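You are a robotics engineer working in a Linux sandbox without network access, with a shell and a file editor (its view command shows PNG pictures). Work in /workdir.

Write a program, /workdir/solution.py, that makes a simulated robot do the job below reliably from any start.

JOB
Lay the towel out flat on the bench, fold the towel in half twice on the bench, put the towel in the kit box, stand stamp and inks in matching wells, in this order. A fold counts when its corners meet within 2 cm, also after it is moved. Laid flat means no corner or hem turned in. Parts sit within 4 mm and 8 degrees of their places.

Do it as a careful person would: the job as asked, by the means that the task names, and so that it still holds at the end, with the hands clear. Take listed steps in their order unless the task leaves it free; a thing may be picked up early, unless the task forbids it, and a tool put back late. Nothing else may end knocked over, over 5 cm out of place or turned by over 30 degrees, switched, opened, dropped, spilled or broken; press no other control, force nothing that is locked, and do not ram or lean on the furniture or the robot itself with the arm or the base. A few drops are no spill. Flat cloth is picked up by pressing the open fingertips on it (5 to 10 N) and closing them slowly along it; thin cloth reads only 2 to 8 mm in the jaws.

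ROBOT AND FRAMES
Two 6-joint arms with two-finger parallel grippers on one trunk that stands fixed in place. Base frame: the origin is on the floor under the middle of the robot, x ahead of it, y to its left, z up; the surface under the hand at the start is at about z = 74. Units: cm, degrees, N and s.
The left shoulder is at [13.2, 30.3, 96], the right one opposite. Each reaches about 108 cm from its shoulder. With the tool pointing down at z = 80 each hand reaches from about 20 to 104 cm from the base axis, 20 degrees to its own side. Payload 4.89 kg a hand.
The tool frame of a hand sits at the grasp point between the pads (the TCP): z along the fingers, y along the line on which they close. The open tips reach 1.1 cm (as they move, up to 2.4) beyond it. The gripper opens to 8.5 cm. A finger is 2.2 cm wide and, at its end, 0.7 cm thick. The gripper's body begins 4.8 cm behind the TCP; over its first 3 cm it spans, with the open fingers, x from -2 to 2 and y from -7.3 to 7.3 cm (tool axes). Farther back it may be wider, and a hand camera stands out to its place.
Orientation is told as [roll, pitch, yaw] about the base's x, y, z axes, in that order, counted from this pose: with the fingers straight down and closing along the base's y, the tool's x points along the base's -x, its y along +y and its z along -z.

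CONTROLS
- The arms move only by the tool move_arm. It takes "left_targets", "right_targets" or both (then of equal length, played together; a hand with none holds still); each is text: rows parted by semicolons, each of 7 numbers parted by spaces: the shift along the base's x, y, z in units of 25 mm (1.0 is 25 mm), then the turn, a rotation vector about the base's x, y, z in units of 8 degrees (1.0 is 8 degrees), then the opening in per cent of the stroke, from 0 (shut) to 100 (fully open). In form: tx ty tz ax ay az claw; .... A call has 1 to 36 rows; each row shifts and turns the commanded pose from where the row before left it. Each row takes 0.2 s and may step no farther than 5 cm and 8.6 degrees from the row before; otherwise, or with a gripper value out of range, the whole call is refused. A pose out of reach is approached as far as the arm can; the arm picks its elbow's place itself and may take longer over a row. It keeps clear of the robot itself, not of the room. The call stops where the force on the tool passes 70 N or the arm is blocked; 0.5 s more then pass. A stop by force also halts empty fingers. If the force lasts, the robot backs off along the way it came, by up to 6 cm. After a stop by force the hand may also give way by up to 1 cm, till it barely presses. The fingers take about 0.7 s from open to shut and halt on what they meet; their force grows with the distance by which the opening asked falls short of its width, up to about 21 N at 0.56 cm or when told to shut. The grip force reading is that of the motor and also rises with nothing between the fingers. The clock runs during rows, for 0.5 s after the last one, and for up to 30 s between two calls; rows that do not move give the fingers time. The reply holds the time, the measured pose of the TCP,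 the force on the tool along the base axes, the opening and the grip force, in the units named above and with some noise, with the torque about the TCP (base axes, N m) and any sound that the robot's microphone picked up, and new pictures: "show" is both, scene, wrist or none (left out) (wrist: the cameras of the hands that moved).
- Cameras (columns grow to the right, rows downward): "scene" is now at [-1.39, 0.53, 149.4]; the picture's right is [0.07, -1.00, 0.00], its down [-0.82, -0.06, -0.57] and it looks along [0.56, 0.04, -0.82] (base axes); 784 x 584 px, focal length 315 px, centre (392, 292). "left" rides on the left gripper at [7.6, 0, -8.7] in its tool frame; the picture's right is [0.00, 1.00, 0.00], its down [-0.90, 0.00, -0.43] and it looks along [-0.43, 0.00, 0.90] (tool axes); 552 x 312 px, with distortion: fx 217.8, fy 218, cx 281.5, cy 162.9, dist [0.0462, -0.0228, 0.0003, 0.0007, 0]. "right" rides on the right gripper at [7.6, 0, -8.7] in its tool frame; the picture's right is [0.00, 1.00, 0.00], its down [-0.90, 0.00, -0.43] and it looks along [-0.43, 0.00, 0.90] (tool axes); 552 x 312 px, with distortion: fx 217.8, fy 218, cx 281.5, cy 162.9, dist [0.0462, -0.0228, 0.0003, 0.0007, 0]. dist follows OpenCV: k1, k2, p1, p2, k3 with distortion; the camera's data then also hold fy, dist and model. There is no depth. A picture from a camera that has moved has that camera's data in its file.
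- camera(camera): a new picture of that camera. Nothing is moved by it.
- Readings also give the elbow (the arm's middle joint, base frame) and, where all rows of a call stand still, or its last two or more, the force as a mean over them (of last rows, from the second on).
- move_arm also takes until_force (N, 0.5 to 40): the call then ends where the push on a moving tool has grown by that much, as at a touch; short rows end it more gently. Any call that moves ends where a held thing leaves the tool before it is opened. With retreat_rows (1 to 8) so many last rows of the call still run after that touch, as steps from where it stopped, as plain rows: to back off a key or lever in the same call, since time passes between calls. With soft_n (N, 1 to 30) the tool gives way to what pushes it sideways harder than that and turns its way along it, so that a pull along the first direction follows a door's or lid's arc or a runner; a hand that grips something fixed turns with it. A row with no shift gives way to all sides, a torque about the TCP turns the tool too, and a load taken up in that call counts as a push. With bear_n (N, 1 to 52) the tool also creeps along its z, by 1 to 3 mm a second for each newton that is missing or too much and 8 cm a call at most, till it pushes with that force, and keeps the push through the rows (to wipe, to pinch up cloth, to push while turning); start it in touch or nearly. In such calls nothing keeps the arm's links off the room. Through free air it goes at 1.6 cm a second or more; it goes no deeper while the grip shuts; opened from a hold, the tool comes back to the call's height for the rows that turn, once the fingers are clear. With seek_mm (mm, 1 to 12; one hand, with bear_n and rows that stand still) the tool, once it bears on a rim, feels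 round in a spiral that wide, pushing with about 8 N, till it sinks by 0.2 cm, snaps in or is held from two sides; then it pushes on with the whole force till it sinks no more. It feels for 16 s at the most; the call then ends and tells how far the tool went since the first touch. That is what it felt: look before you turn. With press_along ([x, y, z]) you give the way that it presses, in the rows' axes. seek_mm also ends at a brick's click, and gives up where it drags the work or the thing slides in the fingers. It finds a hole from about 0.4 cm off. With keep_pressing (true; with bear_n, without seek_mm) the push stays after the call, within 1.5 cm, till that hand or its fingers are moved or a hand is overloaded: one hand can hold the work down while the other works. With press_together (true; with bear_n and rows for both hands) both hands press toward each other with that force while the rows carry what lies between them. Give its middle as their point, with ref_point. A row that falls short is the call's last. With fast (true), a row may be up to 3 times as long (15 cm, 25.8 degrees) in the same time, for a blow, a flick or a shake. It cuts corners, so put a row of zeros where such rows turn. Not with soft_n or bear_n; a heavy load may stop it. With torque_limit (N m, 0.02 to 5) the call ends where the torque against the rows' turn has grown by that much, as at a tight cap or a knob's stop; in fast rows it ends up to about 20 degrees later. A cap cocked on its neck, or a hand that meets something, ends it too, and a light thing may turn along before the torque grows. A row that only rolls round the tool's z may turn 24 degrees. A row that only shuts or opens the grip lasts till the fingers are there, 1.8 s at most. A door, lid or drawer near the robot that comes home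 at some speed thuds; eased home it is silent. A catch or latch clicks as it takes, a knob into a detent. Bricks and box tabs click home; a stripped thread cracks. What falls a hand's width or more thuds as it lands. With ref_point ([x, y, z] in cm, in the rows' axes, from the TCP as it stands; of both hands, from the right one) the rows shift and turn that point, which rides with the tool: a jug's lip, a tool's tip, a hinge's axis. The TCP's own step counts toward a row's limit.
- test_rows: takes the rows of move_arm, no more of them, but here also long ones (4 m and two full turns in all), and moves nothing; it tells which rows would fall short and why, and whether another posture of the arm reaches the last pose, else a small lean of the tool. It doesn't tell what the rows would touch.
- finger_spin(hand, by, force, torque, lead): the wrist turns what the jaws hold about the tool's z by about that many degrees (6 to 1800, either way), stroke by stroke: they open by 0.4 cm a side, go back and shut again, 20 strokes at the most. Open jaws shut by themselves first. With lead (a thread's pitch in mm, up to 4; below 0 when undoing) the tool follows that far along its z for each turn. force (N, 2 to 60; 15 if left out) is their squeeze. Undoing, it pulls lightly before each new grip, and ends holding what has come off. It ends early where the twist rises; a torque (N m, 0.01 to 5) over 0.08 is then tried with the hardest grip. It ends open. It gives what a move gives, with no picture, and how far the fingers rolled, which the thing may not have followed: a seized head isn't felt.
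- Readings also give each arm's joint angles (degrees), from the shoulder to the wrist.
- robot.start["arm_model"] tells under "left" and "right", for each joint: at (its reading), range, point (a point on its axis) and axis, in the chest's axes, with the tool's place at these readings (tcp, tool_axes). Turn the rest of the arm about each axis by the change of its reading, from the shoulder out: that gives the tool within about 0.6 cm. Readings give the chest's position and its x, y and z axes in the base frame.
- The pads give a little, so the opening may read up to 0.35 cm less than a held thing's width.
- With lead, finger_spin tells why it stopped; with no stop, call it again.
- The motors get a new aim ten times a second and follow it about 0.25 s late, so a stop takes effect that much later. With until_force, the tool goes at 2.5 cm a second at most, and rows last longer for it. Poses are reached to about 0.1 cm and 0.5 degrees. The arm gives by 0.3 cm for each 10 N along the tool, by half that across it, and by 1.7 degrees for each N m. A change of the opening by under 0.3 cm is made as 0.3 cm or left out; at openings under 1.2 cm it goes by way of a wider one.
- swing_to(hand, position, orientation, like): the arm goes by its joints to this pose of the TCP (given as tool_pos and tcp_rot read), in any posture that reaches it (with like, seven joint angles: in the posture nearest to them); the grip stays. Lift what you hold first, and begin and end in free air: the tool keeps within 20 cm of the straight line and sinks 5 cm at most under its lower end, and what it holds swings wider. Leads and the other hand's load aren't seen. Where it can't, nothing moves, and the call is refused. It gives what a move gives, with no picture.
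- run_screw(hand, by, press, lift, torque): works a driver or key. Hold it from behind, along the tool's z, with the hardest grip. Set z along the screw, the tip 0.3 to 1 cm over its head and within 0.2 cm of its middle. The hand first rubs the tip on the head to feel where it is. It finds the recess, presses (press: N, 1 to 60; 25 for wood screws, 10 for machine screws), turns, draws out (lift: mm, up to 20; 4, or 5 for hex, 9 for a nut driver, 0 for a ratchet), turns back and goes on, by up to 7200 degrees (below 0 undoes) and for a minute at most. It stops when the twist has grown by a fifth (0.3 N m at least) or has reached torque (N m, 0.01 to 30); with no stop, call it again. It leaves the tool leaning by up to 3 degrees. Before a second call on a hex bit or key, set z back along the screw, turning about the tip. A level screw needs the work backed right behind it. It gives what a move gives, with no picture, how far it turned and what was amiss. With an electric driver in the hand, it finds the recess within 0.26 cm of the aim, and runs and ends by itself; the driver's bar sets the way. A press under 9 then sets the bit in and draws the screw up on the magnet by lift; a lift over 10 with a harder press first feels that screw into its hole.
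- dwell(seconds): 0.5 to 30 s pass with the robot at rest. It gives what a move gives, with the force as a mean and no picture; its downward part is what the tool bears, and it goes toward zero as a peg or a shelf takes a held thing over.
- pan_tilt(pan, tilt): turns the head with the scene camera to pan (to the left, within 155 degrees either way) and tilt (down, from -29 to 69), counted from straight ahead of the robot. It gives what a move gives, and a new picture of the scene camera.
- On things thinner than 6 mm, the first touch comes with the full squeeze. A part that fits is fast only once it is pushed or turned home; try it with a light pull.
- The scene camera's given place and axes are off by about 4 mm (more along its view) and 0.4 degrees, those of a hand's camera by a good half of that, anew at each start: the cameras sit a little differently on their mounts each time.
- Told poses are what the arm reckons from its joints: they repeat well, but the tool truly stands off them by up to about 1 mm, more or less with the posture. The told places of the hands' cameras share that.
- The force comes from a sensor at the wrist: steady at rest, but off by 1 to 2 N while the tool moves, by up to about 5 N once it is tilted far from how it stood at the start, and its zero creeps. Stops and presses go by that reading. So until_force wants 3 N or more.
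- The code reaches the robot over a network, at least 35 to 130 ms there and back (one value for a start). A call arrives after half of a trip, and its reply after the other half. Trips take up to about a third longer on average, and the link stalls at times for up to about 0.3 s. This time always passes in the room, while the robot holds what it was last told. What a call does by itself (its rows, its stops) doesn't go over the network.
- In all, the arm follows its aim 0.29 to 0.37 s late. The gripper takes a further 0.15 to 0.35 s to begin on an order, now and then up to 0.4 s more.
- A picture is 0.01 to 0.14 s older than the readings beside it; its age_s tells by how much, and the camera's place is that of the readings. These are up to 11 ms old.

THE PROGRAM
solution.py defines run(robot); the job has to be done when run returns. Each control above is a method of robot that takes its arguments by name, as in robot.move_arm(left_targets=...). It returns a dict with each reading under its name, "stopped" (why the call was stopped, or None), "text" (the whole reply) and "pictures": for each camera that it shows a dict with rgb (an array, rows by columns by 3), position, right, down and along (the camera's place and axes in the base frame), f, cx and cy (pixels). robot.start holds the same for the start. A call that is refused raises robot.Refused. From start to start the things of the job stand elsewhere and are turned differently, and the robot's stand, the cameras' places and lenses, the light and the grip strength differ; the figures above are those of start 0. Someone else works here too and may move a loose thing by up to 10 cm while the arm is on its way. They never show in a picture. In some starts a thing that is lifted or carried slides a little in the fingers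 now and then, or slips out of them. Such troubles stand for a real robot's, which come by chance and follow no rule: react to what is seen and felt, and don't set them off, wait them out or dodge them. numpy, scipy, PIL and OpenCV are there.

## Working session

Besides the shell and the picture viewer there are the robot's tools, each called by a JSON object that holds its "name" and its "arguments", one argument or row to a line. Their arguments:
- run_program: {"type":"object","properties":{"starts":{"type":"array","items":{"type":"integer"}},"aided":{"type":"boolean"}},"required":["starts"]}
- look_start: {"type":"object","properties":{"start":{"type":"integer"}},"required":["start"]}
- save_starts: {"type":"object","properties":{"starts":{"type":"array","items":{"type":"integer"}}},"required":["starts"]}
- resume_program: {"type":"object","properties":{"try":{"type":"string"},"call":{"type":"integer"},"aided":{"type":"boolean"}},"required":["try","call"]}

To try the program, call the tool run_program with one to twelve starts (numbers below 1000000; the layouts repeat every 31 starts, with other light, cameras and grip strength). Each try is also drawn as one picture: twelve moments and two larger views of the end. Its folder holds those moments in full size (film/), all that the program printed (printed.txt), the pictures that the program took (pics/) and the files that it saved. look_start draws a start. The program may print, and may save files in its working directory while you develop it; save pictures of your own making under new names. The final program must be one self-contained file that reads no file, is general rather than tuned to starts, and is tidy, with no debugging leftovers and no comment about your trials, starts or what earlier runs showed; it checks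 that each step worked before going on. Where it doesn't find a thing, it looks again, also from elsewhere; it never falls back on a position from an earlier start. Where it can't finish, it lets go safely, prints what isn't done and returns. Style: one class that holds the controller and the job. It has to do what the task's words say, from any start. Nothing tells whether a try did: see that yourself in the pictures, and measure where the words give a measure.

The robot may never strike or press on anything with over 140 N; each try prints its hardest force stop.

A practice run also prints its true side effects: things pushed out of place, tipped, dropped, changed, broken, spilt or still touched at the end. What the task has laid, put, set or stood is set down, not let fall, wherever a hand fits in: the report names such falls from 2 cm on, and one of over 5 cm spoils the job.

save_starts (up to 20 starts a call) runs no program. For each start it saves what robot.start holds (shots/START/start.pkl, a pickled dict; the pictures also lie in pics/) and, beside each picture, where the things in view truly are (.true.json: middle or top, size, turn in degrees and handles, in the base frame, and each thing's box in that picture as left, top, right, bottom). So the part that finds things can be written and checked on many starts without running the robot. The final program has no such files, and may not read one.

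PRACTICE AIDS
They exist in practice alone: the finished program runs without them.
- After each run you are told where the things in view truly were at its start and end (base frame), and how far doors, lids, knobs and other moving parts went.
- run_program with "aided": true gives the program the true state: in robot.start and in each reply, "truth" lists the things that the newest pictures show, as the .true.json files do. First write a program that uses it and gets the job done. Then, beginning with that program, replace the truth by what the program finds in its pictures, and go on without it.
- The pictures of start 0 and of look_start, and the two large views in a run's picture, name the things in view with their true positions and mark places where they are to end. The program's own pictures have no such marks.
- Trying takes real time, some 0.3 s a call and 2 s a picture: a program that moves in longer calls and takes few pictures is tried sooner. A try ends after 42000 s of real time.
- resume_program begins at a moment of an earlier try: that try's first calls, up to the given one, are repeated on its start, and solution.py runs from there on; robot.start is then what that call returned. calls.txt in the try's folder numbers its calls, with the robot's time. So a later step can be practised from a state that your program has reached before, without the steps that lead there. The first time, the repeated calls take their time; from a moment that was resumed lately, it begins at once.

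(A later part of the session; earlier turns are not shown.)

```bash
cd /workdir && grep -n "^def ridge" -A22 runs/036_*/solution.py | cut -c1-200; ls runs/036_* | head -30 | tr '\n' ' '; ls runs/036_*/pics | head; grep -v '^>>' runs/036_*/log.txt | sed -n 8,30p | cut -c1-170; cat dev/harness.py | cut -c1-200
```

```text
1796:def ridge(j,points,way,opening=6.4,force=8):
1797-    poses={h:j.stance(h,p,way,opening) for h,p in points.items()}; log('>> poses',poses)
1798-    j.touch_down(poses,dict.fromkeys(poses,opening))
1799-    j.stroke({h:way*1e-3 for h in poses},0.0,force,(4,10,3))
1800-    j.lift(poses,3,step=1.0)
1801-def lay(j,ends,way,L,yaws=None,floor=BENCH_Z,reserve=5):
1802-    paths={}
1803-    for h,e in ends.items():
1804-        last=j.laying_pose(h,e,floor+1.3,yaws[h] if yaws else j.pose(h)[3],way)
1805-        paths[h]=[j.at(e-(L+reserve)*way,floor+L+2.5,last[3]),j.at(e-(L+reserve-4)*way,floor+L-1.5,last[3],last[4:6]/2),j.shifted(last,-3*way,floor+3),last]
1806-    j.carry({h:[j.shifted(j.pose(h),z=max(p[0][2],j.pose(h)[2])),p[0]] for h,p in paths.items()},step=2.0,ease=5)
1807-    snap(j,'hang',ends)
1808-    j.carry({h:p[1:] for h,p in paths.items()},step=1.5,ease=3)
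1809-    snap(j,'laid',ends)
1810-@resumed
1811-def run(j):
1812-    j.towel_near=j.site.centre
1813-    shape=j.find_towel(); c=j.corners_of(shape); way=j.unit(c['far']['left'].ahead+c['far']['right'].ahead)
1814-    j.call('pan_tilt',pan=j.heading(shape.centre),tilt=40.)
1815-    pts={h:(c['far'][h].point+c['near'][h].point)/2-3*c['far'][h].aside for h in HANDS}
1816-    ridge(j,pts,way); snap(j,'pinched')
1817-    lay(j,{h:p-1*way for h,p in pts.items()},way,15.0)
1818-    j.release({h:way for h in HANDS}); j.towel_near=shape.centre-8*way
calls.txt ctx000.pkl ctx023.pkl ctx043.pkl ctx067.pkl film film.png log.txt pics printed.txt solution.py states.pkl v002.png v025.png v048.png v071.png 101_left.json
101_left.png
103_left.json
103_left.png
104_scene.json
104_scene.png
111_left.json
111_left.png
112_right.json
112_right.png
8 t189 r78 lift  l[89.3,22.2,76.8,-90.9,-0.4,-0.1] F[-0.4,-0.6,0.1] w0.29 r[90.5,-18.6,76.7,89.3,0.2,-0.0] F[-0.6,0.2,0.0] w0.26 
9 t189 r80  left 
10 t189 r81  right 
11 t189 r83  scene 
12 t195 r110 carry  l[68.3,22.5,91.5,-90.8,-0.1,0.3] F[0.0,0.0,0.3] w0.29 r[69.5,-18.2,91.5,89.3,-0.2,0.0] F[0.0,0.5,-0.3] w0.26 
13 t195 r111  left 
14 t195 r112  right 
15 t195 r113  scene 
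16 t200 r141 carry  l[88.3,22.4,75.3,-91.0,-15.4,-4.4] F[0.1,0.0,1.9] w0.29 r[89.5,-18.5,75.4,89.5,-12.3,6.9] F[-0.6,0.9,2.6] w0.29 
17 t200 r142  left 
18 t200 r143  right 
19 t200 r144  scene 
20 t201 r151 release/set_jaws  l[88.3,22.4,75.3,-91.0,-15.4,-4.4] F[0.2,0.1,1.6] w1.6 r[89.5,-18.5,75.2,89.5,-12.2,6.9] F[-0.5,0.8,0.4] w1.57 
21 t203 r155 release  l[91.8,22.3,82.0,-91.1,0.1,0.1] F[0.0,0.3,0.1] w1.6 r[93.1,-18.5,82.1,89.5,-0.2,0.1] F[-0.3,-0.2,0.0] w1.57 
22 t205 r156 release/shake_off/set_jaws  l[91.8,22.3,82.0,-91.1,0.1,0.1] F[-0.1,0.1,-0.1] w8.51 r[93.1,-18.5,82.1,89.5,-0.2,0.1] F[-0.6,-0.2,0.3] w8.51 
23 t207 r157 release/shake_off/lift  l[91.8,22.3,87.0,-91.1,0.1,0.1] F[-0.1,0.0,0.5] w8.51 r[93.1,-18.5,87.1,89.5,0.3,0.1] F[-0.4,-0.1,-0.1] w8.51 
   TOWEL  [[74.9,26.5,74.1],[75.2,-20.5,74.6],[79.8,-22.2,74.1],[78.7,24.7,74.1]] 0.49 76.4
24 t209 r158 find_towel/look_at/travel  l[78.0,11.8,114.2,-89.7,5.5,-2.3] F[-0.2,0.5,0.0] w8.51 
25 t209 r159 find_towel/look_at left 
26 t209 r160  left 
27 t209 r161  scene 
28 t214 r163 touch_down/travel  l[83.1,2.0,76.7,1.8,-0.0,0.3] F[-0.1,0.1,0.5] w6.43 
29 t216 r168 touch_down  l[83.0,2.0,73.6,1.8,0.0,-0.2] F[0.1,0.1,1.4] w6.43 stopped in row 10 (left hand): the force on the tool changed by as much as was asked; the 

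import builtins, pickle, time, sys, traceback
np.set_printoptions(precision=1, suppress=True, linewidth=200)
def log(*a):
    with open('log.txt','a') as f: builtins.print(*a,file=f)
def r1(v): return np.round(np.asarray(v,float),1).tolist()
class Dev(KitJob):
    def __init__(self, robot):
        super().__init__(robot); self.n=0; self.truth={}; self.t0=time.time(); self.note(robot.start,'start')
    def note(self,r,control):
        for t in r.get('truth') or []: self.truth[t['name']+('_top' if 'top' in t else '')]=t
        with open('states.pkl','ab') as f: pickle.dump((self.n,control,{k:v for k,v in self.state.items() if k not in('pictures','truth')},dict(self.truth),dict(self.mount_error)),f)
    limit=1000
    def call(self, control, **kw):
        if self.state['time']-self.robot.start['time']>self.limit: raise TimeoutError('late')
        names=[f.name for f in traceback.extract_stack()[:-1] if f.name not in('call','send','move','go','run','<module>','<dictcomp>','<listcomp>','picture','wrapper') and hasattr(self,f.name)]
        try: r=super().call(control,**kw)
        except self.robot.Refused as e:
            log('REFUSED',control,'/'.join(names),str(e)[:200]); raise
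        self.n+=1; self.note(r,control); s=self.state
        hands=[h for h in HANDS if h+'_targets' in kw]
        log(f"{self.n} t{s['time']:.0f} r{time.time()-self.t0:.0f}",'/'.join(names[-3:]),kw.get('camera',''),*[f"{h[0]}{r1(self.pose(h))} F{r1(s[h+'_force'])} w{s[h+'_grip_width']}".replace(', ',',') 
        if 'seek_mm' in kw: log('   ',[l for l in r['text'].split('\n') if 'touch' in l or 'felt' in l or 'drag' in l])
        if getattr(self,'watch',None) and hands: t=self.truth[self.watch]; log('      ',t['centre'],t['yaw'],t['tilt'],self.truth['kit box']['centre'],self.truth['kit box']['yaw'],np.round(self.pose('
        return r
    def tw(self,tag=''):
        t=self.truth.get('towel')
        if t: log('   TOWEL',tag,str(t['own_corners']).replace(', ',','),t['lies_open'],t['top_z'])
    def keep(self,name,obj):
        pickle.dump(obj,open(name+'.pkl','wb'))
def guarded(f):
    def run(robot):
        j=Dev(robot)
        try: f(j)
        except Exception: log(traceback.format_exc()); print('EXC',traceback.format_exc().split(chr(10))[-2][-90:])
    return run
def traced(name):
    f=getattr(KitJob,name)
    def wrapper(self,*a,**k):
        self.keep('ctx%03d'%self.n,{x:v for x,v in vars(self).items() if x in('bench','box','parts','site','towel_near','mount_error','done','laid','wood_seen')}) if name in('find_towel',) else None
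        n0=self.n
        try: r=f(self,*a,**k)
        except RuntimeError as e: log('>>',name,'FAILED at',self.n,str(e)[:90]); raise
        if name in('find_towel','scan'):
            b=self.box_round(r); t=self.truth.get('towel',{})
            if b and t and r.area>1400:
                K=np.array(t['own_corners']); W=self.unit(np.roll(b.corners,-1,0)-b.corners); o=[]
                for i,c in enumerate(b.corners):
                    k=K[np.linalg.norm(K[:,:2]-c,axis=1).argmin()]; o.append(r1([(k[:2]-c)@W[i],-(k[:2]-c)@W[i-1],k[2]-74.1,b.missing[i]]))
                log('>> CORN',name,self.n,str(o).replace(' ',''))
            log('>> SEEN',self.n,'area',round(r.area/16.27),'true',t.get('lies_open'),*([b.sides,b.missing,round(b.stray,1)] if b else []),'Z',*([np.array(t['own_corners'])[:,2]-74.1,np.linalg.norm(np
            self.draw(r,f'v{self.n:03d}')
        elif name=='pinch':
            K=np.array(self.truth['towel']['own_corners']) if 'towel' in self.truth else np.zeros((1,3)); out=[]
            for h,g in a[0].items():
                d=K-self.pose(h)[:3]; i=np.linalg.norm(d,axis=1).argmin()
                out+=[h[0],'w',self.width(h),'c%d'%i,np.array([d[i,:2]@g.out,d[i,:2]@self.leftward(g.out),d[i,2]]),'lean',round(np.hypot(*g.pose[4:6])),'sl',round(getattr(g,'slant',0)),'sw',round(self
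            log('>> pinch',self.n,*out)
        elif name in('release','put_down'): self.tw()
        if name=='iron_at': log('>> SCOOP',n0,self.n,*[f"{h[0]} {r1(f.flaw.point)} {round(self.heading(f.out))} {f.flaw.size:.1f}".replace(', ',',') for h,f in a[0].items()],'passes',None)
        if name=='spread': log('>> spread',self.n,'side',a[0]['left'].tip.hem.side,'way',a[0]['left'].tip.hem.way)
        if name=='tauten': log('>> span',round(r,1))
        if name in('trail','put_down','slide'): log('>>',name,'done',self.n)
        return r
    setattr(Dev,name,wrapper)
for name in('find_towel','pinch','release','spread','draw_out','trail','put_down','slide','iron_at','scan','tauten'): traced(name)
def _sil(self,pictures,*a):
    self.last=pictures; return KitJob.silhouette(self,pictures,*a)
def _draw(self,shape,name):
    g=self.grid_around(shape.centre,36,0.2,74.25); W=0; I=0
    for p in self.last:
        rgb,v=self.sample(p,g.points); ray=g.points-p.position; w=(v*(ray[...,2]**2/(ray**2).sum(2))**16)[...,None]; W=W+w; I=I+w*rgb
    im=np.clip(I/(W+1e-30),0,255).astype(np.uint8)[::-1,::-1,::-1].copy()
    px=lambda p:tuple(int(round(v)) for v in (len(im)-1-(np.asarray(p)[:2]-g.origin)/g.cell)[::-1])
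    for p,c in zip(shape.outline[::4],shape.cut[::4]): cv2.circle(im,px(p),0,(0,0,255) if c else (0,255,0))
    for t in self.tips_of(shape):
        if t.angle<140: cv2.putText(im,str(round(t.angle)),px(t.point+3*t.out+[-1,2]),0,.35,(0,0,160))
    for i,c in enumerate(self.truth.get('towel',{}).get('own_corners',[])): cv2.circle(im,px(c),3,(255,0,255))
    cv2.putText(im,name,(3,12),0,.45,(0,0,0)); cv2.imwrite(name+'.png',im)
Dev.silhouette=_sil; Dev.draw=_draw
def resumed(f):
    """for resume_program: finds the earlier try by its start state and restores the job's memory"""
    def run(robot):
        import zlib,base64
        saved=pickle.loads(zlib.decompress(base64.b64decode(SAVED)))
        key=min(saved,key=lambda k:abs(saved[k][0]['time']-robot.start['time'])*0.05+np.linalg.norm(np.subtract(saved[k][0]['left_tool_pos'],robot.start['left_tool_pos']))+np.linalg.norm(np.subtract(s
        st,ctx=saved[key]
        robot.start.setdefault('arm_model',st['arm_model'])
        for k,v in st.items(): robot.start.setdefault(k,v)
        j=Dev(robot); vars(j).update(ctx); j.key=key; log('>> resumed',key)
        j.bench.grid=j.grid(ROOM,0.5,BENCH_Z); j.bench.inside=np.minimum(np.float32(j.bench.inside),j.bench.grid.points[...,0]-20); j.bench.clear=np.float32(j.bench.clear)
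        for h in HANDS:
            if j.width(h)<1: j.opening[h]=0.0
        try: f(j)
        except Exception: log(traceback.format_exc()); print('EXC',traceback.format_exc().split(chr(10))[-2][-90:])
    return run
def gaps(j,tag):
    if 'towel' not in j.truth: return
    K=np.array(j.truth['towel']['own_corners']); d=lambda a,b:round(float(np.linalg.norm(K[a]-K[b])),1)
    A=np.array([[*j.site.ahead,0],[*j.site.left,0],[0,0,1]]); low=K[:,2].argmin()
    log('>> GAP',tag,j.n,'03/12',d(0,3),d(1,2),*(['01/23',d(0,1),d(2,3),'02/13',d(0,2),d(1,3),str(r1((K-[*K[low,:2],74.1])@A.T)).replace(' ','')] if d(0,1)<25 else [r1(A@(K[0]-K[3])),r1(A@(K[1]-K[2]))
```

```bash
cd /workdir && cat src/10_arm.py; cat dev/gaps.py dev/save.py | cut -c1-250
```

```text
    # ------------------------------------------------------------------ arm model

    def measure_arm(self, model):
        """Link lengths and offsets of one arm, from the robot's own description."""
        points = np.array(model["point"]) + self.state["chest position"]
        normal = np.array(model["axis"][1])
        base, shoulder, _, elbow, wrist, _, flange = points

        def in_plane(vector):
            return np.linalg.norm(vector - normal * (vector @ normal))

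        tcp = np.array(model["tcp"]) + self.state["chest position"]
        knuckle = (flange - wrist) @ model["axis"][5]
        return SimpleNamespace(
            base=base, upper=in_plane(elbow - shoulder), fore=in_plane(wrist - elbow),
            offset=(points[5] - base) @ normal, knuckle=abs(knuckle),
            hand=abs((tcp - wrist) @ model["axis"][6]) + TIP)

    @staticmethod
    def turn_of(pose):
        lean = Rotation.from_rotvec([pose[5], -pose[4], 0.0], degrees=True)
        return lean * Rotation.from_euler("z", pose[3], degrees=True)

    def fingers_of(self, pose):
        angle = np.radians(np.hypot(pose[4], pose[5]))
        return np.append(np.sin(angle) * self.unit(pose[4:6]), -np.cos(angle))

    def pose_of(self, tip, turn):
        fingers = turn.apply([0.0, 0.0, -1.0])
        lean = np.degrees(np.arccos(np.clip(-fingers[2], -1, 1))) * self.unit(fingers[:2])
        pose = self.at(tip, tip[2], 0.0, lean)
        pose[3] = (self.turn_of(pose).inv() * turn).as_rotvec(degrees=True)[2]
        return pose

    def pose(self, hand):
        """The hand's present pose, with its yaw counted the way that the wrist can turn."""
        turn = Rotation.from_euler("xyz", self.state[hand + "_tcp_rot"], degrees=True)
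        tip = self.state[hand + "_tool_pos"] + turn.apply([0.0, 0.0, -TIP])
        return self.unwound(hand, self.pose_of(tip, turn))

    def unwound(self, hand, pose):
        joints = self.posture(hand, pose)
        about = joints.bearing + joints.twist
        return self.at(pose, pose[2], about + self.wrap(pose[3] - about), pose[4:6])

    def posture(self, hand, pose):
        """Where the arm's joints are for a pose, and how much reach it has to spare."""
        arm = self.arms[hand]
        fingers = self.fingers_of(pose)
        knuckle = pose[:3] - arm.hand * fingers
        out = (knuckle - arm.base)[:2]
        skew = np.arcsin(np.clip(arm.offset / np.linalg.norm(out), -1, 1))
        bearing = self.heading(out) - np.degrees(skew)
        ahead = np.append(self.toward(bearing), 0.0)
        normal = np.append(self.toward(bearing + 90), 0.0)
        forward = self.unit(np.cross(fingers, normal))
        corner = knuckle - arm.knuckle * forward
        wrist = corner - arm.offset * normal
        span = np.linalg.norm(wrist - arm.base)
        cosine = (arm.upper ** 2 + span ** 2 - arm.fore ** 2) / (2 * arm.upper * span)
        rise = np.arctan2(wrist[2] - arm.base[2], (wrist - arm.base) @ ahead)
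        rise += np.arccos(np.clip(cosine, -1, 1))
        elbow = arm.base + arm.upper * (np.cos(rise) * ahead + [0.0, 0.0, np.sin(rise)])
        return SimpleNamespace(bearing=bearing, spare=arm.upper + arm.fore - span, elbow=elbow,
                               wrist=wrist, corner=corner, knuckle=knuckle,
                               inboard=arm.offset * normal,
                               cramped=span < 25 or (wrist - arm.base) @ ahead < 15,
                               twist=-self.heading(self.turn_of(pose).inv().apply(forward)))

    def reachable(self, hand, pose):
        return self.posture(hand, pose).spare >= 0.7

    def comfortable(self, hand, pose, spare=1.2):
        """Whether the arm takes a pose with room to spare, in its joints and from the wall."""
        joints = self.posture(hand, pose)
        return (joints.spare >= spare and abs(joints.twist) < WRIST_RANGE and not joints.cramped
                and not self.overhang(hand, pose))

    def overhang(self, hand, pose):
        """By how much a hand is too near the bench's far edge, where a wall may stand."""
        if self.bench is None or pose[:2] @ self.bench.back < self.bench.depth - 35:
            return 0.0
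        joints = self.posture(hand, pose)
        bulges = pose[:3] + self.turn_of(pose).apply([CAMERA_MOUNT, (0, 3, 8), (0, -3, 8)])
        bulges = np.vstack([bulges, joints.knuckle, joints.corner])
        return max((bulges[:, :2] @ self.bench.back).max() + 6.0 - self.bench.depth, 0.0)

    def allowed(self, hand, pose):
        """The nearest pose that is within reach and clear of the wall."""
        pose = self.leaned(hand, pose)
        excess = self.overhang(hand, pose)
        return self.shifted(pose, -excess * self.bench.back) if excess else pose

    def leaned(self, hand, pose, way=None):
        """The pose, leaning just as far as the arm needs (outward unless told), else drawn in."""
        if self.reachable(hand, pose):
            return pose
        outward = self.unit(pose[:2] - self.arms[hand].base[:2])
        way = outward if way is None else way
        along, most = pose[4:6] @ way, np.clip(MAX_LEAN + pose[2] - BENCH_Z - 2, MAX_LEAN, 76)
        room = max(np.sqrt(max(along ** 2 + most ** 2 - pose[4:6] @ pose[4:6], 0)) - along, 0)

        def eased(amount):
            inward, lean = -max(amount - room, 0) * outward, min(amount, room) * way
            return pose + [*inward, 0, 0, *lean]

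        low, high = 0.0, room + 30
        for _ in range(9):
            middle = (low + high) / 2
            low, high = (low, middle) if self.reachable(hand, eased(middle)) else (middle, high)
        return eased(high)

    def body(self, hand, pose, opening):
        """Spheres (x, y, z, radius) that cover the arm and its hand."""
        joints, base = self.posture(hand, pose), self.arms[hand].base
        turn = self.turn_of(pose)
        camera_side, closing, back = turn.apply([[-1, 0, 0], [0, 1, 0], [0, 0, 1]])
        tip, inboard = pose[:3], joints.inboard
        limbs = [(base + inboard, joints.elbow + inboard, 7.5),
                 (joints.elbow + inboard, joints.elbow, 7.5),
                 (joints.elbow, joints.wrist, 5.0),
                 (joints.wrist - 0.1 * inboard, joints.corner, 5.0),
                 (1.2 * joints.corner - 0.2 * joints.knuckle, joints.knuckle, 4.7),
                 (joints.knuckle + 2 * back, tip + 11 * back, 4.7),
                 (tip + 11.5 * back - 2.5 * camera_side, tip + 12 * back + 8 * camera_side, 3.0)]
        for sign in (-1, 1):
            root = tip + 8 * back + sign * (2.5 + 0.3 * opening) * closing
            limbs.append((tip + back + sign * opening / 2 * closing, root, 2.2))
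        spheres = []
        for start, end, radius in limbs:
            count = int(np.linalg.norm(end - start) / (0.6 * radius)) + 2
            spheres += [[*centre, radius] for centre in np.linspace(start, end, count)]
        return np.array(spheres)

    def headroom(self, pose, opening):
        """How far a hand, apart from its fingertips, stays above the bench and what is on it."""
        half = opening / 2
        outline = [(1.1, half + 1.3, 3.0), (2.0, half + 3.0, 5.0), (2.0, 6.4 + 0.22 * half, 8.5),
                   (4.3, 2.5, 11.0)]
        points = [(a * x, b * y, z) for x, y, z in outline for a in (-1, 1) for b in (-1, 1)]
        points += [(x, y, z) for x, z in ((-5.5, 10.0), (-9.8, 11.0)) for y in (-2.4, 2.4)]
        points = pose[:3] + self.turn_of(pose).apply(points)
        return float((points[:, 2] - self.ground(points, 1.0)).min())

    def ground(self, points, radius):
        """The height of what lies under these points, or this near to them."""
        return np.select([self.depth_in_bay(points) > radius, self.depth_in_box(points) > -radius,
                          self.clearance(points) < radius, self.on_bench(points) > -radius],
                         [TRAY_Z, TRAY_Z + BOX_DEPTH, TRAY_Z + STAMP_HEIGHT, BENCH_Z])

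    def manageable(self, hand, poses, opening):
        """The first so many poses of a path that the arm can follow without unwinding its wrist."""
        part, twist = [], 0.0
        for pose in poses:
            joints = self.posture(hand, pose)
            bulges = np.array([joints.knuckle, joints.corner, joints.wrist])
            if (abs(joints.twist - twist) > 180 or not self.comfortable(hand, pose, 0.8)
                    or self.headroom(pose, opening) < 0.7
                    or (bulges[:, 2] - self.ground(bulges, 8.0)).min() < 9):
                break
            part, twist = part + [pose], joints.twist
        return part

    def room_between(self, poses, opening=4.0):
        """The clear distance between the two arms at these poses."""
        return self.apart(*(self.body(hand, poses[hand], opening) for hand in HANDS))

    @staticmethod
    def apart(first, second):
        distance = np.linalg.norm(first[:, None, :3] - second[None, :, :3], axis=2)
        return float((distance - first[:, None, 3] - second[None, :, 3]).min())

    def cheapest(self, options, opening):
        """Of each hand's options (a pose and a cost), the best that keep the arms apart, or None."""
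        for choice in sorted(product(*options.values()), key=lambda both: sum(o.cost for o in both)):
            for hand, option in zip(options, choice):
                if not hasattr(option, "body"):
                    option.body = self.body(hand, option.pose, opening)
            if len(choice) == 1 or self.apart(choice[0].body, choice[1].body) > ARM_GAP:
                return dict(zip(options, choice))
        return None

    # ------------------------------------------------------------------ motion

    def call(self, control, **arguments):
        reply = getattr(self.robot, control)(**arguments)
        self.state.update(reply)
        return reply

    def send(self, rows, **options):
        targets = {hand + "_targets": "; ".join(" ".join(f"{value:.4f}" for value in row)
                                                for row in own) for hand, own in rows.items()}
        return self.call("move_arm", **targets, **options)

    def rows_along(self, hand, poses):
        turns = Rotation.concatenate([self.turn_of(pose) for pose in poses])
        tcp = poses[:, :3] - TIP * turns.apply([0.0, 0.0, -1.0])
        steps = (turns[1:] * turns[:-1].inv()).as_rotvec(degrees=True)
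        claw = np.full(len(steps), np.clip(100 * self.opening[hand] / STROKE, 0, 100))
        return np.column_stack([np.diff(tcp, axis=0) / 2.5, steps / 8, claw])

    def timed(self, paths, step, ease):
        """Turn waypoints into one pose a row, in step for both hands and smoothed over `ease`."""
        routes = {}
        for hand, waypoints in paths.items():
            stops = [self.pose(hand)]
            stops += [self.unwound(hand, self.allowed(hand, pose)) for pose in waypoints]
            legs = [np.linspace(a, b, 13)[1:] for a, b in zip(stops, stops[1:])]
            routes[hand] = np.array(stops[:1] + [self.allowed(hand, p) for p in np.vstack(legs)])
        effort = 1e-6
        for hand, route in routes.items():
            rows = self.rows_along(hand, route)
            effort = np.maximum(effort, np.linalg.norm(rows[:, :3], axis=1) * 2.5 / step)
            effort = np.maximum(effort, np.linalg.norm(rows[:, 3:6], axis=1))
        clock = np.concatenate([[0.0], np.cumsum(effort)])
        ticks = np.linspace(0.0, clock[-1], int(np.ceil(clock[-1])) + 1)
        ticks = np.pad(ticks, ease - 1, mode="edge")
        window = np.ones(ease) / ease
        return {hand: np.column_stack([np.convolve(np.interp(ticks, clock, column), window, "valid")
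                                       for column in route.T]) for hand, route in routes.items()}

    def move(self, paths, step=4.5, ease=2, opening=None, **options):
        """Lead each hand through its waypoints.  True if nothing stopped it and it got there."""
        if opening is not None:
            self.opening.update({hand: opening for hand in paths})
        routes = self.timed(paths, step, ease)
        for first in range(0, len(next(iter(routes.values()))) - 1, 35):
            rows = {}
            for hand, route in routes.items():
                part = route[first + 1:first + 36]
                part = part + np.outer(np.linspace(1, 0, len(part) + 1)[1:],
                                       self.pose(hand) - route[first])
                rows[hand] = self.rows_along(hand, np.vstack([self.pose(hand), part, part[-1]]))
            try:
                if self.send(rows, **options)["stopped"]:
                    return False
            except self.robot.Refused:
                return False
        return all(np.linalg.norm(self.pose(hand)[:3] - route[-1, :3]) < 1.5
                   for hand, route in routes.items())

    def play(self, paths, counts, **options):
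        """Lead each hand through its waypoints in one call, with so many rows to each."""
        clock, rows = np.cumsum([0, *counts]), {}
        for hand, path in paths.items():
            columns = [np.interp(range(clock[-1] + 1), clock, column)
                       for column in np.vstack([self.pose(hand), path]).T]
            rows[hand] = self.rows_along(hand, np.column_stack(columns))
        return self.send(rows, **options)

    def go(self, paths, **options):
        """A move that has to arrive."""
        if not self.move(paths, **options):
            raise RuntimeError(self.state["stopped"] or "a hand did not get to its place")

    def set_jaws(self, hands, opening):
        self.opening.update({hand: opening for hand in hands})
        self.send({hand: [[0, 0, 0, 0, 0, 0, 100 * opening / STROKE]] for hand in hands})

    def width(self, hand):
        return self.state[hand + "_grip_width"]

    def risen(self, hand, z):
        """The hand's pose, upright and at least this high."""
        pose = self.pose(hand)
        return self.at(pose, max(pose[2], z), pose[3])

    def travel(self, goals, over=BENCH_Z + 12, **options):
        """Take empty hands to their goals, high enough to pass over all that is on the bench."""
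        def paths():
            return {hand: [self.risen(hand, over), self.shifted(goal, z=max(goal[2], over)), goal]
                    for hand, goal in goals.items()}

        if len(goals) == 1:
            self.make_way(*paths().popitem())
        if not self.move(paths(), **options):
            if self.state["stopped"]:
                raise RuntimeError(self.state["stopped"])
            self.park(*(hand for hand in HANDS if hand not in self.holding()))
            self.go(paths(), **options)

    def make_way(self, hand, waypoints):
        """Park the idle arm if it stands in the way of the working one."""
        idle, stops = OTHER[hand], [self.pose(hand), *waypoints]
        poses = np.vstack([np.linspace(a, b, 5) for a, b in zip(stops, stops[1:])])
        room = min(self.room_between({hand: self.leaned(hand, pose), idle: self.pose(idle)}, STROKE)
                   for pose in poses)
        if room < 6 and idle not in self.holding():
            self.park(idle)

    def parked(self, hand):
        aside = 14.0 if hand == "left" else 4.0
        return self.at(self.arms[hand].base[:2] + [42.0, aside], BENCH_Z + 26, 0.0)

    def park(self, *hands):
        self.go({hand: [self.risen(hand, BENCH_Z + 14), self.parked(hand)] for hand in hands})


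def after(name,tag,look=False):
    f=getattr(Dev,name)
    def wrapper(self,*a,**k):
        hands=a[0] if isinstance(a[0] if a else 0,dict) else [getattr(a[0],'hand','left')] if a else HANDS
        if self.phase and name.startswith('release'):
            for h in hands: self.call('camera',camera=h)
            gaps(self,self.phase+'.hold'); log('>> w',*[(h[0],self.width(h),0) for h in hands])
        if name=='shove': log('>> SHOVE',self.n,a[0].hand[0],r1(a[0].poses[0]),r1(a[0].poses[-1]))
        r=f(self,*a,**k)
        if self.phase:
            if look:
                for h in hands: self.call('camera',camera=h)
            if name=='find_brink': log('>> BRINK',self.n,r1(a[0]+(self.bench.brink-a[0]@self.bench.left)*self.bench.left),round(self.heading(self.bench.back),1)); return r
            gaps(self,self.phase+'.'+tag)
            if name=='find_towel':
                b=self.box_round(r); b and log('>> BOX',self.n,b.sides,b.missing,round(b.stray,1),r1(self.placing(r,90)))
            if name=='pinch': log('>> w',*[(h[0],self.width(h),float(g.bite),round(np.hypot(*g.pose[4:6]))) for h,g in a[0].items()])
            if name=='jut_out': K=np.array(self.truth['towel']['own_corners'])-[*r.point,74.1]; log('>> JUT',self.n,r1(r.point),round(self.heading(r.out)),r.lean,r.tilt,r.last_tilt,[r1([k[:2]@r.out,-k[:2]@self.leftward(r.out),k[2]]) for k in K if np.
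            if name=='clasp_end': log('>> CLASP',self.n,self.width('left'))
            if name=='sight' and 'towel' in self.truth:
                K=np.array(self.truth['towel']['own_corners'])[:,:2]-r; log('>> SIGHT',self.n,r1(r-a[0].point),[r1([k@a[0].aside,k@a[0].ahead]) for k in K if np.linalg.norm(k)<5])
        return r
    setattr(Dev,name,wrapper)
Dev.phase=''
after('release','rel',True); after('find_towel','see'); after('pinch','pin',True)
after('iron_at','br',True); after('sight','top'); after('shove','shv',True); after('find_brink',''); after('jut_out','jut'); after('clasp_end','cl',True)
# usage: save.py run:call ...  -> dev/saved.py
import sys,pickle,glob,zlib,base64,numpy as np
sys.path.insert(0,'dev'); from t5 import recs
out={}
for a in sys.argv[1:]:
    run,n=a.split(':'); n=int(n)
    st=[r for r in recs('runs/'+run) if r[0]==n][0][2]
    fs=sorted(glob.glob(f'runs/{run}/ctx*.pkl')); f=([f for f in fs if int(f[-7:-4])<=n] or fs[:1])[-1]
    c=pickle.load(open(f,'rb')); b=c['bench']; b.grid=None; b.inside=np.float16(np.round(b.inside*8)/8); b.clear=np.float16(np.round(b.clear*8)/8)
    out[a]=(st,c)
open('dev/saved.py','w').write('SAVED=%r\n'%base64.b64encode(zlib.compress(pickle.dumps(out),9)))
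```

```bash
cd /workdir && ls runs/036_*/pics | grep png | tr '\n' ' '; cat dev/sc.py; cat dev/mont.py; rm -f tmp/a.png; python3 dev/sc.py 5 036_start16
```

```text
101_left.png 103_left.png 104_scene.png 111_left.png 112_right.png 113_scene.png 115_left.png 116_right.png 117_scene.png 119_left.png 120_right.png 121_scene.png 127_left.png 128_left.png 129_scene.png 135_left.png 136_scene.png 138_left.png 139_scene.png 141_left.png 142_scene.png 148_left.png 152_left.png 153_left.png 154_scene.png 159_left.png 160_scene.png 163_left.png 164_scene.png 166_left.png 167_scene.png 173_left.png 175_left.png 176_left.png 177_scene.png # crops of all scene pictures of runs round the towel + top views
import sys; sys.path.insert(0,'dev'); sys.path.insert(0,'tmp')
from off import *
from gl import states
T=[]
for run in sys.argv[2:]:
    d='runs/'+run; S=states(d); fs=sorted(glob.glob(d+'/pics/*scene.png')); ns=[int(l.split()[0]) for l in open(d+'/log.txt') if l[0].isdigit() and l.split()[-1]=='scene']; I={}
    for n,f in list(zip(ns[::-1],fs[::-1])):
        if n<12 and 'resumed' not in open(d+'/log.txt').read(99): continue
        c=json.load(open(f[:-3]+'json')); t=S[n][3]['towel']; v=np.array(t['centre'])+[0,0,2]-c['position']; l=np.array([c['right'],c['down'],c['along']])@v
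        u=np.array([c['cx'],c['cy']])+c['f']*l[:2]/l[2]; z=200/(40*c['f']/l[2]); I[n]=cv2.warpAffine(cv2.imread(f),np.array([[z,0,100-z*u[0]],[0,z,100-z*u[1]]]),(200,200),flags=cv2.INTER_CUBIC)
    for f in glob.glob(d+'/v*.png'):
        if I and int(f[-7:-4])>min(I): I[int(f[-7:-4])]=cv2.resize(cv2.imread(f)[95:265,95:265],(200,200),interpolation=cv2.INTER_CUBIC)
    for n in sorted(I): T.append(cv2.putText(I[n],f'{run[:3]}/{run[9:]}/{n}',(3,12),0,.45,(0,0,255)))
sheet(T,int(sys.argv[1]))
import sys,cv2,numpy as np,glob,os
def mont(files,out,cols=3,scale=1.0):
    ims=[]
    for f in files:
        im=cv2.imread(f) if isinstance(f,str) else f
        if scale!=1: im=cv2.resize(im,None,fx=scale,fy=scale,interpolation=cv2.INTER_CUBIC if scale>1 else cv2.INTER_AREA)
        if isinstance(f,str): cv2.putText(im,os.path.basename(f)[:-4],(5,16),0,0.5,(0,0,255),1)
        ims.append(im)
    H=max(i.shape[0] for i in ims);W=max(i.shape[1] for i in ims)
    rows=(len(ims)+cols-1)//cols
    o=np.zeros((rows*H,min(cols,len(ims))*W,3),np.uint8)
    for k,i in enumerate(ims): o[k//cols*H:k//cols*H+i.shape[0],k%cols*W:k%cols*W+i.shape[1]]=i
    cv2.imwrite(out,o)
if __name__=='__main__':
    mont(sys.argv[4:],sys.argv[1],int(sys.argv[2]),float(sys.argv[3]))
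```

View /workdir/tmp/a.png

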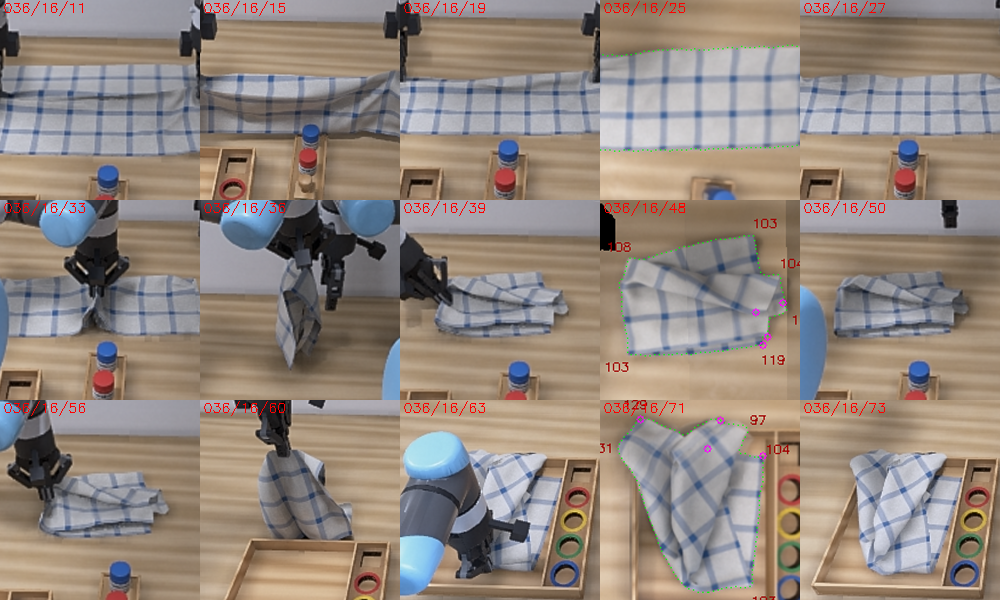

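```bash
cd /workdir && grep -H ">> FLAT" runs/04[4569]_*/log.txt | sed 's/runs.//;s/.log.txt:>>//' | tr '\n' ';'; echo; grep -B6 ">> FLAT" runs/046_start1/log.txt | head -8 | cut -c1-200; ls runs/046_start1/ctx* | tr '\n' ' '; cat src/40_towel_see.py | sed -n 60,193p
```

```text
044_start0 FLAT 90 207 side -1 wing 6.5;044_start0 FLAT 284 700 side -1 wing 4.5;044_start0/log.txt:    j.phase=''; shape=j.lay_flat(); j.wing=(6.5,4.5)[(k+k0)%2]; log('>> FLAT',j.n,round(j.state['time']),'side',j.held_side(shape),'wing',j.wing);044_start1/log.txt:    j.phase=''; shape=j.lay_flat(); j.wing=(6.5,4.5)[(k+k0)%2]; log('>> FLAT',j.n,round(j.state['time']),'side',j.held_side(shape),'wing',j.wing);044_start12 FLAT 200 466 side -1 wing 6.5;044_start12/log.txt:    j.phase=''; shape=j.lay_flat(); j.wing=(6.5,4.5)[(k+k0)%2]; log('>> FLAT',j.n,round(j.state['time']),'side',j.held_side(shape),'wing',j.wing);044_start16 FLAT 126 298 side -1 wing 6.5;044_start16/log.txt:    j.phase=''; shape=j.lay_flat(); j.wing=(6.5,4.5)[(k+k0)%2]; log('>> FLAT',j.n,round(j.state['time']),'side',j.held_side(shape),'wing',j.wing);044_start17/log.txt:    j.phase=''; shape=j.lay_flat(); j.wing=(6.5,4.5)[(k+k0)%2]; log('>> FLAT',j.n,round(j.state['time']),'side',j.held_side(shape),'wing',j.wing);044_start22 FLAT 105 271 side -1 wing 4.5;044_start22 FLAT 334 780 side -1 wing 6.5;044_start26/log.txt:    j.phase=''; shape=j.lay_flat(); j.wing=(6.5,4.5)[(k+k0)%2]; log('>> FLAT',j.n,round(j.state['time']),'side',j.held_side(shape),'wing',j.wing);044_start29/log.txt:    j.phase=''; shape=j.lay_flat(); j.wing=(6.5,4.5)[(k+k0)%2]; log('>> FLAT',j.n,round(j.state['time']),'side',j.held_side(shape),'wing',j.wing);044_start3 FLAT 295 723 side -1 wing 6.5;044_start4/log.txt:    j.phase=''; shape=j.lay_flat(); j.wing=(6.5,4.5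)[(k+k0)%2]; log('>> FLAT',j.n,round(j.state['time']),'side',j.held_side(shape),'wing',j.wing);044_start7 FLAT 139 347 side -1 wing 6.5;044_start7/log.txt:    j.phase=''; shape=j.lay_flat(); j.wing=(6.5,4.5)[(k+k0)%2]; log('>> FLAT',j.n,round(j.state['time']),'side',j.held_side(shape),'wing',j.wing);044_start9/log.txt:    j.phase=''; shape=j.lay_flat(); j.wing=(6.5,4.5)[(k+k0)%2]; log('>> FLAT',j.n,round(j.state['time']),'side',j.held_side(shape),'wing',j.wing);045_start0 FLAT 193 410 bites 3.0 3.4;045_start0/log.txt:    j.phase=''; shape=j.lay_flat(); j.bites2,j.bites4=(((3.0,4.0,4.6),(3.4,4.4)),((3.8,4.6),(4.2,5.0)),((4.6,4.0),(5.0,5.6)))[(k+k0)%3]; log('>> FLAT',j.n,round(j.state['time']),'bites',j.bites2[0],j.bites4[0]);045_start1 FLAT 230 480 bites 3.0 3.4;045_start1 FLAT 395 817 bites 3.8 4.2;045_start12 FLAT 104 212 bites 3.8 4.2;045_start12/log.txt:    j.phase=''; shape=j.lay_flat(); j.bites2,j.bites4=(((3.0,4.0,4.6),(3.4,4.4)),((3.8,4.6),(4.2,5.0)),((4.6,4.0),(5.0,5.6)))[(k+k0)%3]; log('>> FLAT',j.n,round(j.state['time']),'bites',j.bites2[0],j.bites4[0]);045_start16 FLAT 90 176 bites 4.6 5.0;045_start16 FLAT 337 682 bites 3.0 3.4;045_start17/log.txt:    j.phase=''; shape=j.lay_flat(); j.bites2,j.bites4=(((3.0,4.0,4.6),(3.4,4.4)),((3.8,4.6),(4.2,5.0)),((4.6,4.0),(5.0,5.6)))[(k+k0)%3]; log('>> FLAT',j.n,round(j.state['time']),'bites',j.bites2[0],j.bites4[0]);045_start22 FLAT 110 221 bites 3.8 4.2;045_start22 FLAT 328 661 bites 4.6 5.0;045_start22/log.txt:    j.phase=''; shape=j.lay_flat(); j.bites2,j.bites4=(((3.0,4.0,4.6),(3.4,4.4)),((3.8,4.6),(4.2,5.0)),((4.6,4.0),(5.0,5.6)))[(k+k0)%3]; log('>> FLAT',j.n,round(j.state['time']),'bites',j.bites2[0],j.bites4[0]);045_start26 FLAT 173 385 bites 3.0 3.4;045_start26/log.txt:    j.phase=''; shape=j.lay_flat(); j.bites2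,j.bites4=(((3.0,4.0,4.6),(3.4,4.4)),((3.8,4.6),(4.2,5.0)),((4.6,4.0),(5.0,5.6)))[(k+k0)%3]; log('>> FLAT',j.n,round(j.state['time']),'bites',j.bites2[0],j.bites4[0]);045_start29 FLAT 139 270 bites 4.6 5.0;045_start29 FLAT 393 791 bites 3.0 3.4;045_start3/log.txt:    j.phase=''; shape=j.lay_flat(); j.bites2,j.bites4=(((3.0,4.0,4.6),(3.4,4.4)),((3.8,4.6),(4.2,5.0)),((4.6,4.0),(5.0,5.6)))[(k+k0)%3]; log('>> FLAT',j.n,round(j.state['time']),'bites',j.bites2[0],j.bites4[0]);045_start4/log.txt:    j.phase=''; shape=j.lay_flat(); j.bites2,j.bites4=(((3.0,4.0,4.6),(3.4,4.4)),((3.8,4.6),(4.2,5.0)),((4.6,4.0),(5.0,5.6)))[(k+k0)%3]; log('>> FLAT',j.n,round(j.state['time']),'bites',j.bites2[0],j.bites4[0]);045_start7/log.txt:    j.phase=''; shape=j.lay_flat(); j.bites2,j.bites4=(((3.0,4.0,4.6),(3.4,4.4)),((3.8,4.6),(4.2,5.0)),((4.6,4.0),(5.0,5.6)))[(k+k0)%3]; log('>> FLAT',j.n,round(j.state['time']),'bites',j.bites2[0],j.bites4[0]);045_start9 FLAT 63 128 bites 4.6 5.0;045_start9 FLAT 346 746 bites 3.0 3.4;046_start0 FLAT 88 192;046_start1 FLAT 71 161;046_start1 FLAT 150 304;046_start12 FLAT 126 271;046_start16 FLAT 91 184;046_start17 FLAT 198 411;046_start22 FLAT 212 447;046_start26/log.txt:    j.phase=''; shape=j.lay_flat(); log('>> FLAT',j.n,round(j.state['time']));046_start29 FLAT 123 255;046_start3 FLAT 178 395;046_start4/log.txt:    j.phase=''; shape=j.lay_flat(); log('>> FLAT',j.n,round(j.state['time']));046_start7/log.txt:    j.phase=''; shape=j.lay_flat(); log('>> FLAT',j.n,round(j.state['time']));046_start9 FLAT 124 242;046_start9/log.txt:    j.phase=''; shape=j.lay_flat(); log('>> FLAT',j.n,round(j.state['time']));049_start0 FLAT 191 401,s1.2,W7.0,b2.2;049_start1 FLAT 200 466,s3.0,W7.0,b3.2;049_start12 FLAT 160 324,s1.2,W8.3,b3.2;049_start16 FLAT 90 176,s3.0,W8.3,b2.2;049_start22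 FLAT 180 369,s3.0,W7.0,b3.2;049_start26 FLAT 86 183,s1.2,W8.3,b3.2;049_start29 FLAT 83 168,s3.0,W8.3,b2.2;049_start3 FLAT 103 239,s1.2,W8.3,b3.2;049_start3 FLAT 133 292,s3.0,W8.3,b2.2;049_start4 FLAT 170 435,s3.0,W8.3,b2.2;049_start7 FLAT 127 314,s1.2,W7.0,b2.2;049_start9 FLAT 127 292,s3.0,W7.0,b3.2;
68 t158 r372 lay_flat/smooth_out/scan right 
69 t161 r374 smooth_out/scan/travel  l[86.7,34.7,87.9,-90.1,-0.2,-0.2] F[0.0,-0.5,0.2] w8.51 r[86.2,-0.1,88.1,90.1,2.4,1.0] F[0.0,0.3,-0.4] w8.51 
70 t161 r374 lay_flat/smooth_out/scan left 
71 t161 r375 lay_flat/smooth_out/scan right 
>> CORN scan 71 [[0.5,0.3,0.1,0.8],[0.2,-0.2,0.8,0.3],[0.3,0.1,0.2,0.4],[0.1,0.6,0.3,0.7]]
>> SEEN 71 area 100 true 0.99 [34.  46.7 34.9 47.2] [0.8 0.3 0.4 0.7] 0.6 Z [0.8 0.2 0.3 0.1] [46.4 34.  46.8 33.7]
>> FLAT 71 161
--
runs/046_start1/ctx009.pkl runs/046_start1/ctx023.pkl runs/046_start1/ctx042.pkl runs/046_start1/ctx063.pkl runs/046_start1/ctx102.pkl runs/046_start1/ctx107.pkl runs/046_start1/ctx112.pkl runs/046_start1/ctx140.pkl runs/046_start1/ctx195.pkl runs/046_start1/ctx222.pkl runs/046_start1/ctx233.pkl runs/046_start1/ctx249.pkl     def evened(contour):
        """A closed contour, smoothed, running anticlockwise in even steps."""
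        if cv2.contourArea(np.float32(contour), oriented=True) < 0:
            contour = contour[::-1]
        contour = ndimage.gaussian_filter1d(contour, 1.0, axis=0, mode="wrap")
        contour = np.vstack([contour, contour[0]])
        way = np.concatenate([[0], np.cumsum(np.linalg.norm(np.diff(contour, axis=0), axis=1))])
        steps = np.arange(0, way[-1], OUTLINE_STEP)
        return np.column_stack([np.interp(steps, way, column) for column in contour.T])

    def tips_of(self, shape):
        """The points of an outline, each with its outward way and how like a corner it is."""
        def arms(length):
            count = round(length / OUTLINE_STEP)
            return (self.unit(np.roll(shape.outline, sign * count, axis=0) - shape.outline)
                    for sign in (1, -1))

        def angles(length):
            back, on = arms(length)
            return np.degrees(np.arctan2(*back.T[::-1]) - np.arctan2(*on.T[::-1])) % 360

        angle = (angles(1.4) + angles(3.0)) / 2
        out = self.unit(np.subtract(*arms(3.0)) @ [[0, 1], [-1, 0]])
        span = round(5 / OUTLINE_STEP)
        peaks = ((angle == ndimage.minimum_filter1d(angle, span, mode="wrap")) & (angle < 160)
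                 & ~ndimage.maximum_filter1d(shape.cut, span, mode="wrap"))
        return [SimpleNamespace(point=shape.outline[i], out=out[i], angle=angle[i], hem=None,
                                blunt=np.clip((0.6 * angle[i] + 0.4 * wide - 100) / 25, 0, 3))
                for i, wide in zip(np.flatnonzero(peaks), angles(8.0)[peaks])]

    def look_at(self, target, distance, yaws=(-90, 0, 90)):
        """A picture of a place on the bench, by the left hand unless that is far from it."""
        spans = {hand: self.gap(target, self.arms[hand].base) for hand in HANDS}
        hand = "left" if 30 < spans["left"] < max(85, spans["right"] + 8) else "right"
        self.travel({hand: self.viewpoint(hand, target, distance, yaws)}, opening=STROKE)
        return self.picture(hand)

    def find_towel(self, distance=52):
        """The whole outline of the towel, from as many pictures as that takes."""
        near = self.towel_near
        for _ in range(2):
            pictures, target = [], near + [0.0, (distance - 36) / 2]
            for _ in range(4):
                pictures.append(self.look_at(target, distance))
                shape = self.silhouette(pictures, near, 55, 0.15)
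                if shape is None or shape.cut.sum() < 4:
                    break
                hidden = shape.outline[shape.cut]
                worst = max(hidden, key=lambda p: min(self.gap(p, one.position) for one in pictures))
                target = 0.7 * worst + 0.3 * shape.centre
            if shape is not None:
                self.towel_near = shape.centre
                return shape
            near = self.map_room().towel
        raise RuntimeError("the towel was not found")

    def overhead(self, hand, point, yaw):
        """The pose whose camera stands straight above a point, or as nearly as the arm allows."""
        outward = self.unit(point - self.arms[hand].base[:2])
        for strain in range(50):
            pose = self.at(point, 0.0, yaw, 3 * min(strain, 12) * outward)
            pose[:3] = np.append(point - max(strain - 12, 0) * outward, BENCH_Z + 25)
            pose[:3] -= self.turn_of(pose).apply(CAMERA_MOUNT)
            if self.posture(hand, pose).spare > 1.2:
                break
        return pose

    def scan(self, shape):
        """An outline seen anew from above its corners, where raised cloth can't hide a gap."""
        pictures, hands_at = [], self.pose("left")[:2] + self.pose("right")[:2]
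        for pair in sorted(self.corners_of(shape).values(),
                           key=lambda pair: self.gap(pair["left"].point + pair["right"].point, hands_at)):
            self.travel({hand: self.overhead(hand, corner.point + corner.aside, self.site.angle - 90 * SIDE[hand])
                         for hand, corner in pair.items()}, opening=STROKE)
            pictures += map(self.picture, HANDS)
        seen = self.silhouette(pictures, shape.centre, 40, 0.1)
        if seen and not seen.cut.any():
            return seen
        shape = self.find_towel()
        return self.silhouette(pictures + shape.pictures, shape.centre, 40, 0.1) or shape

    def box_round(self, shape):
        """The rectangle along an outline's sides, anticlockwise from far left, and its flaws."""
        outline = shape.outline
        rough = self.evened_corners(cv2.boxPoints(cv2.minAreaRect(np.float32(outline))))
        sides = []
        for start, end in zip(rough, np.roll(rough, -1, axis=0)):
            along = self.unit(end - start)
            way, depth = ((outline - start) @ np.column_stack([along, self.leftward(along)])).T
            own = outline[(way > 3) & (way < self.gap(start, end) - 3) & (depth < depth.max() / 2)]
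            if len(own) < 10:
                return None
            sides.append(cv2.fitLine(np.float32(own), cv2.DIST_HUBER, 0.2, 0.01, 0.01).reshape(2, 2))
        corners = np.array([self.crossing(sides[i - 1], sides[i]) for i in range(4)])
        far_left = (corners - shape.centre) @ (self.site.ahead + self.site.left)
        corners = np.roll(corners, -far_left.argmax(), axis=0)
        strays = [cv2.pointPolygonTest(np.float32(corners), tuple(point), True) for point in outline]
        return SimpleNamespace(
            corners=corners, sides=np.linalg.norm(np.roll(corners, -1, axis=0) - corners, axis=1),
            missing=np.array([np.linalg.norm(outline - corner, axis=1).min() for corner in corners]),
            stray=np.abs(strays).max())

    @staticmethod
    def evened_corners(corners):
        return corners if cv2.contourArea(corners, oriented=True) > 0 else corners[::-1]

    @staticmethod
    def crossing(first, second):
        """Where two lines, each a direction and a point, meet."""
        way = np.linalg.lstsq(np.column_stack([first[0], -second[0]]), second[1] - first[1],
                              rcond=None)[0]
        return np.array(first[1] + way[0] * first[0], float)

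    def corners_of(self, shape):
        """The corners of the rectangle round an outline, as tips by side and by hand."""
        box, corners = self.box_round(shape), {NEAR: {}, FAR: {}}
        if box is None:
            raise RuntimeError("the towel has lost its shape")
        for rank, (side, hand) in enumerate(((FAR, "left"), (NEAR, "left"),
                                             (NEAR, "right"), (FAR, "right"))):
            before, point, after = box.corners[(rank + np.arange(-1, 2)) % 4]
            aside, ahead = self.unit(point - np.roll([before, after], rank, axis=0))
            corners[side][hand] = SimpleNamespace(point=point, aside=aside, ahead=ahead,
                                                  out=self.unit(aside + ahead), hem=None,
                                                  size=box.missing[rank])
        return corners

    def misfit(self, shape, deep, wide):
        """How far an outline is from a rectangle of this size on the site: in sides, in corners."""
        box = self.box_round(shape)
        if box is None:
            return np.inf, np.inf
        return abs(box.sides - [deep, wide, deep, wide]).max(), max(box.stray, box.missing.max())
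```

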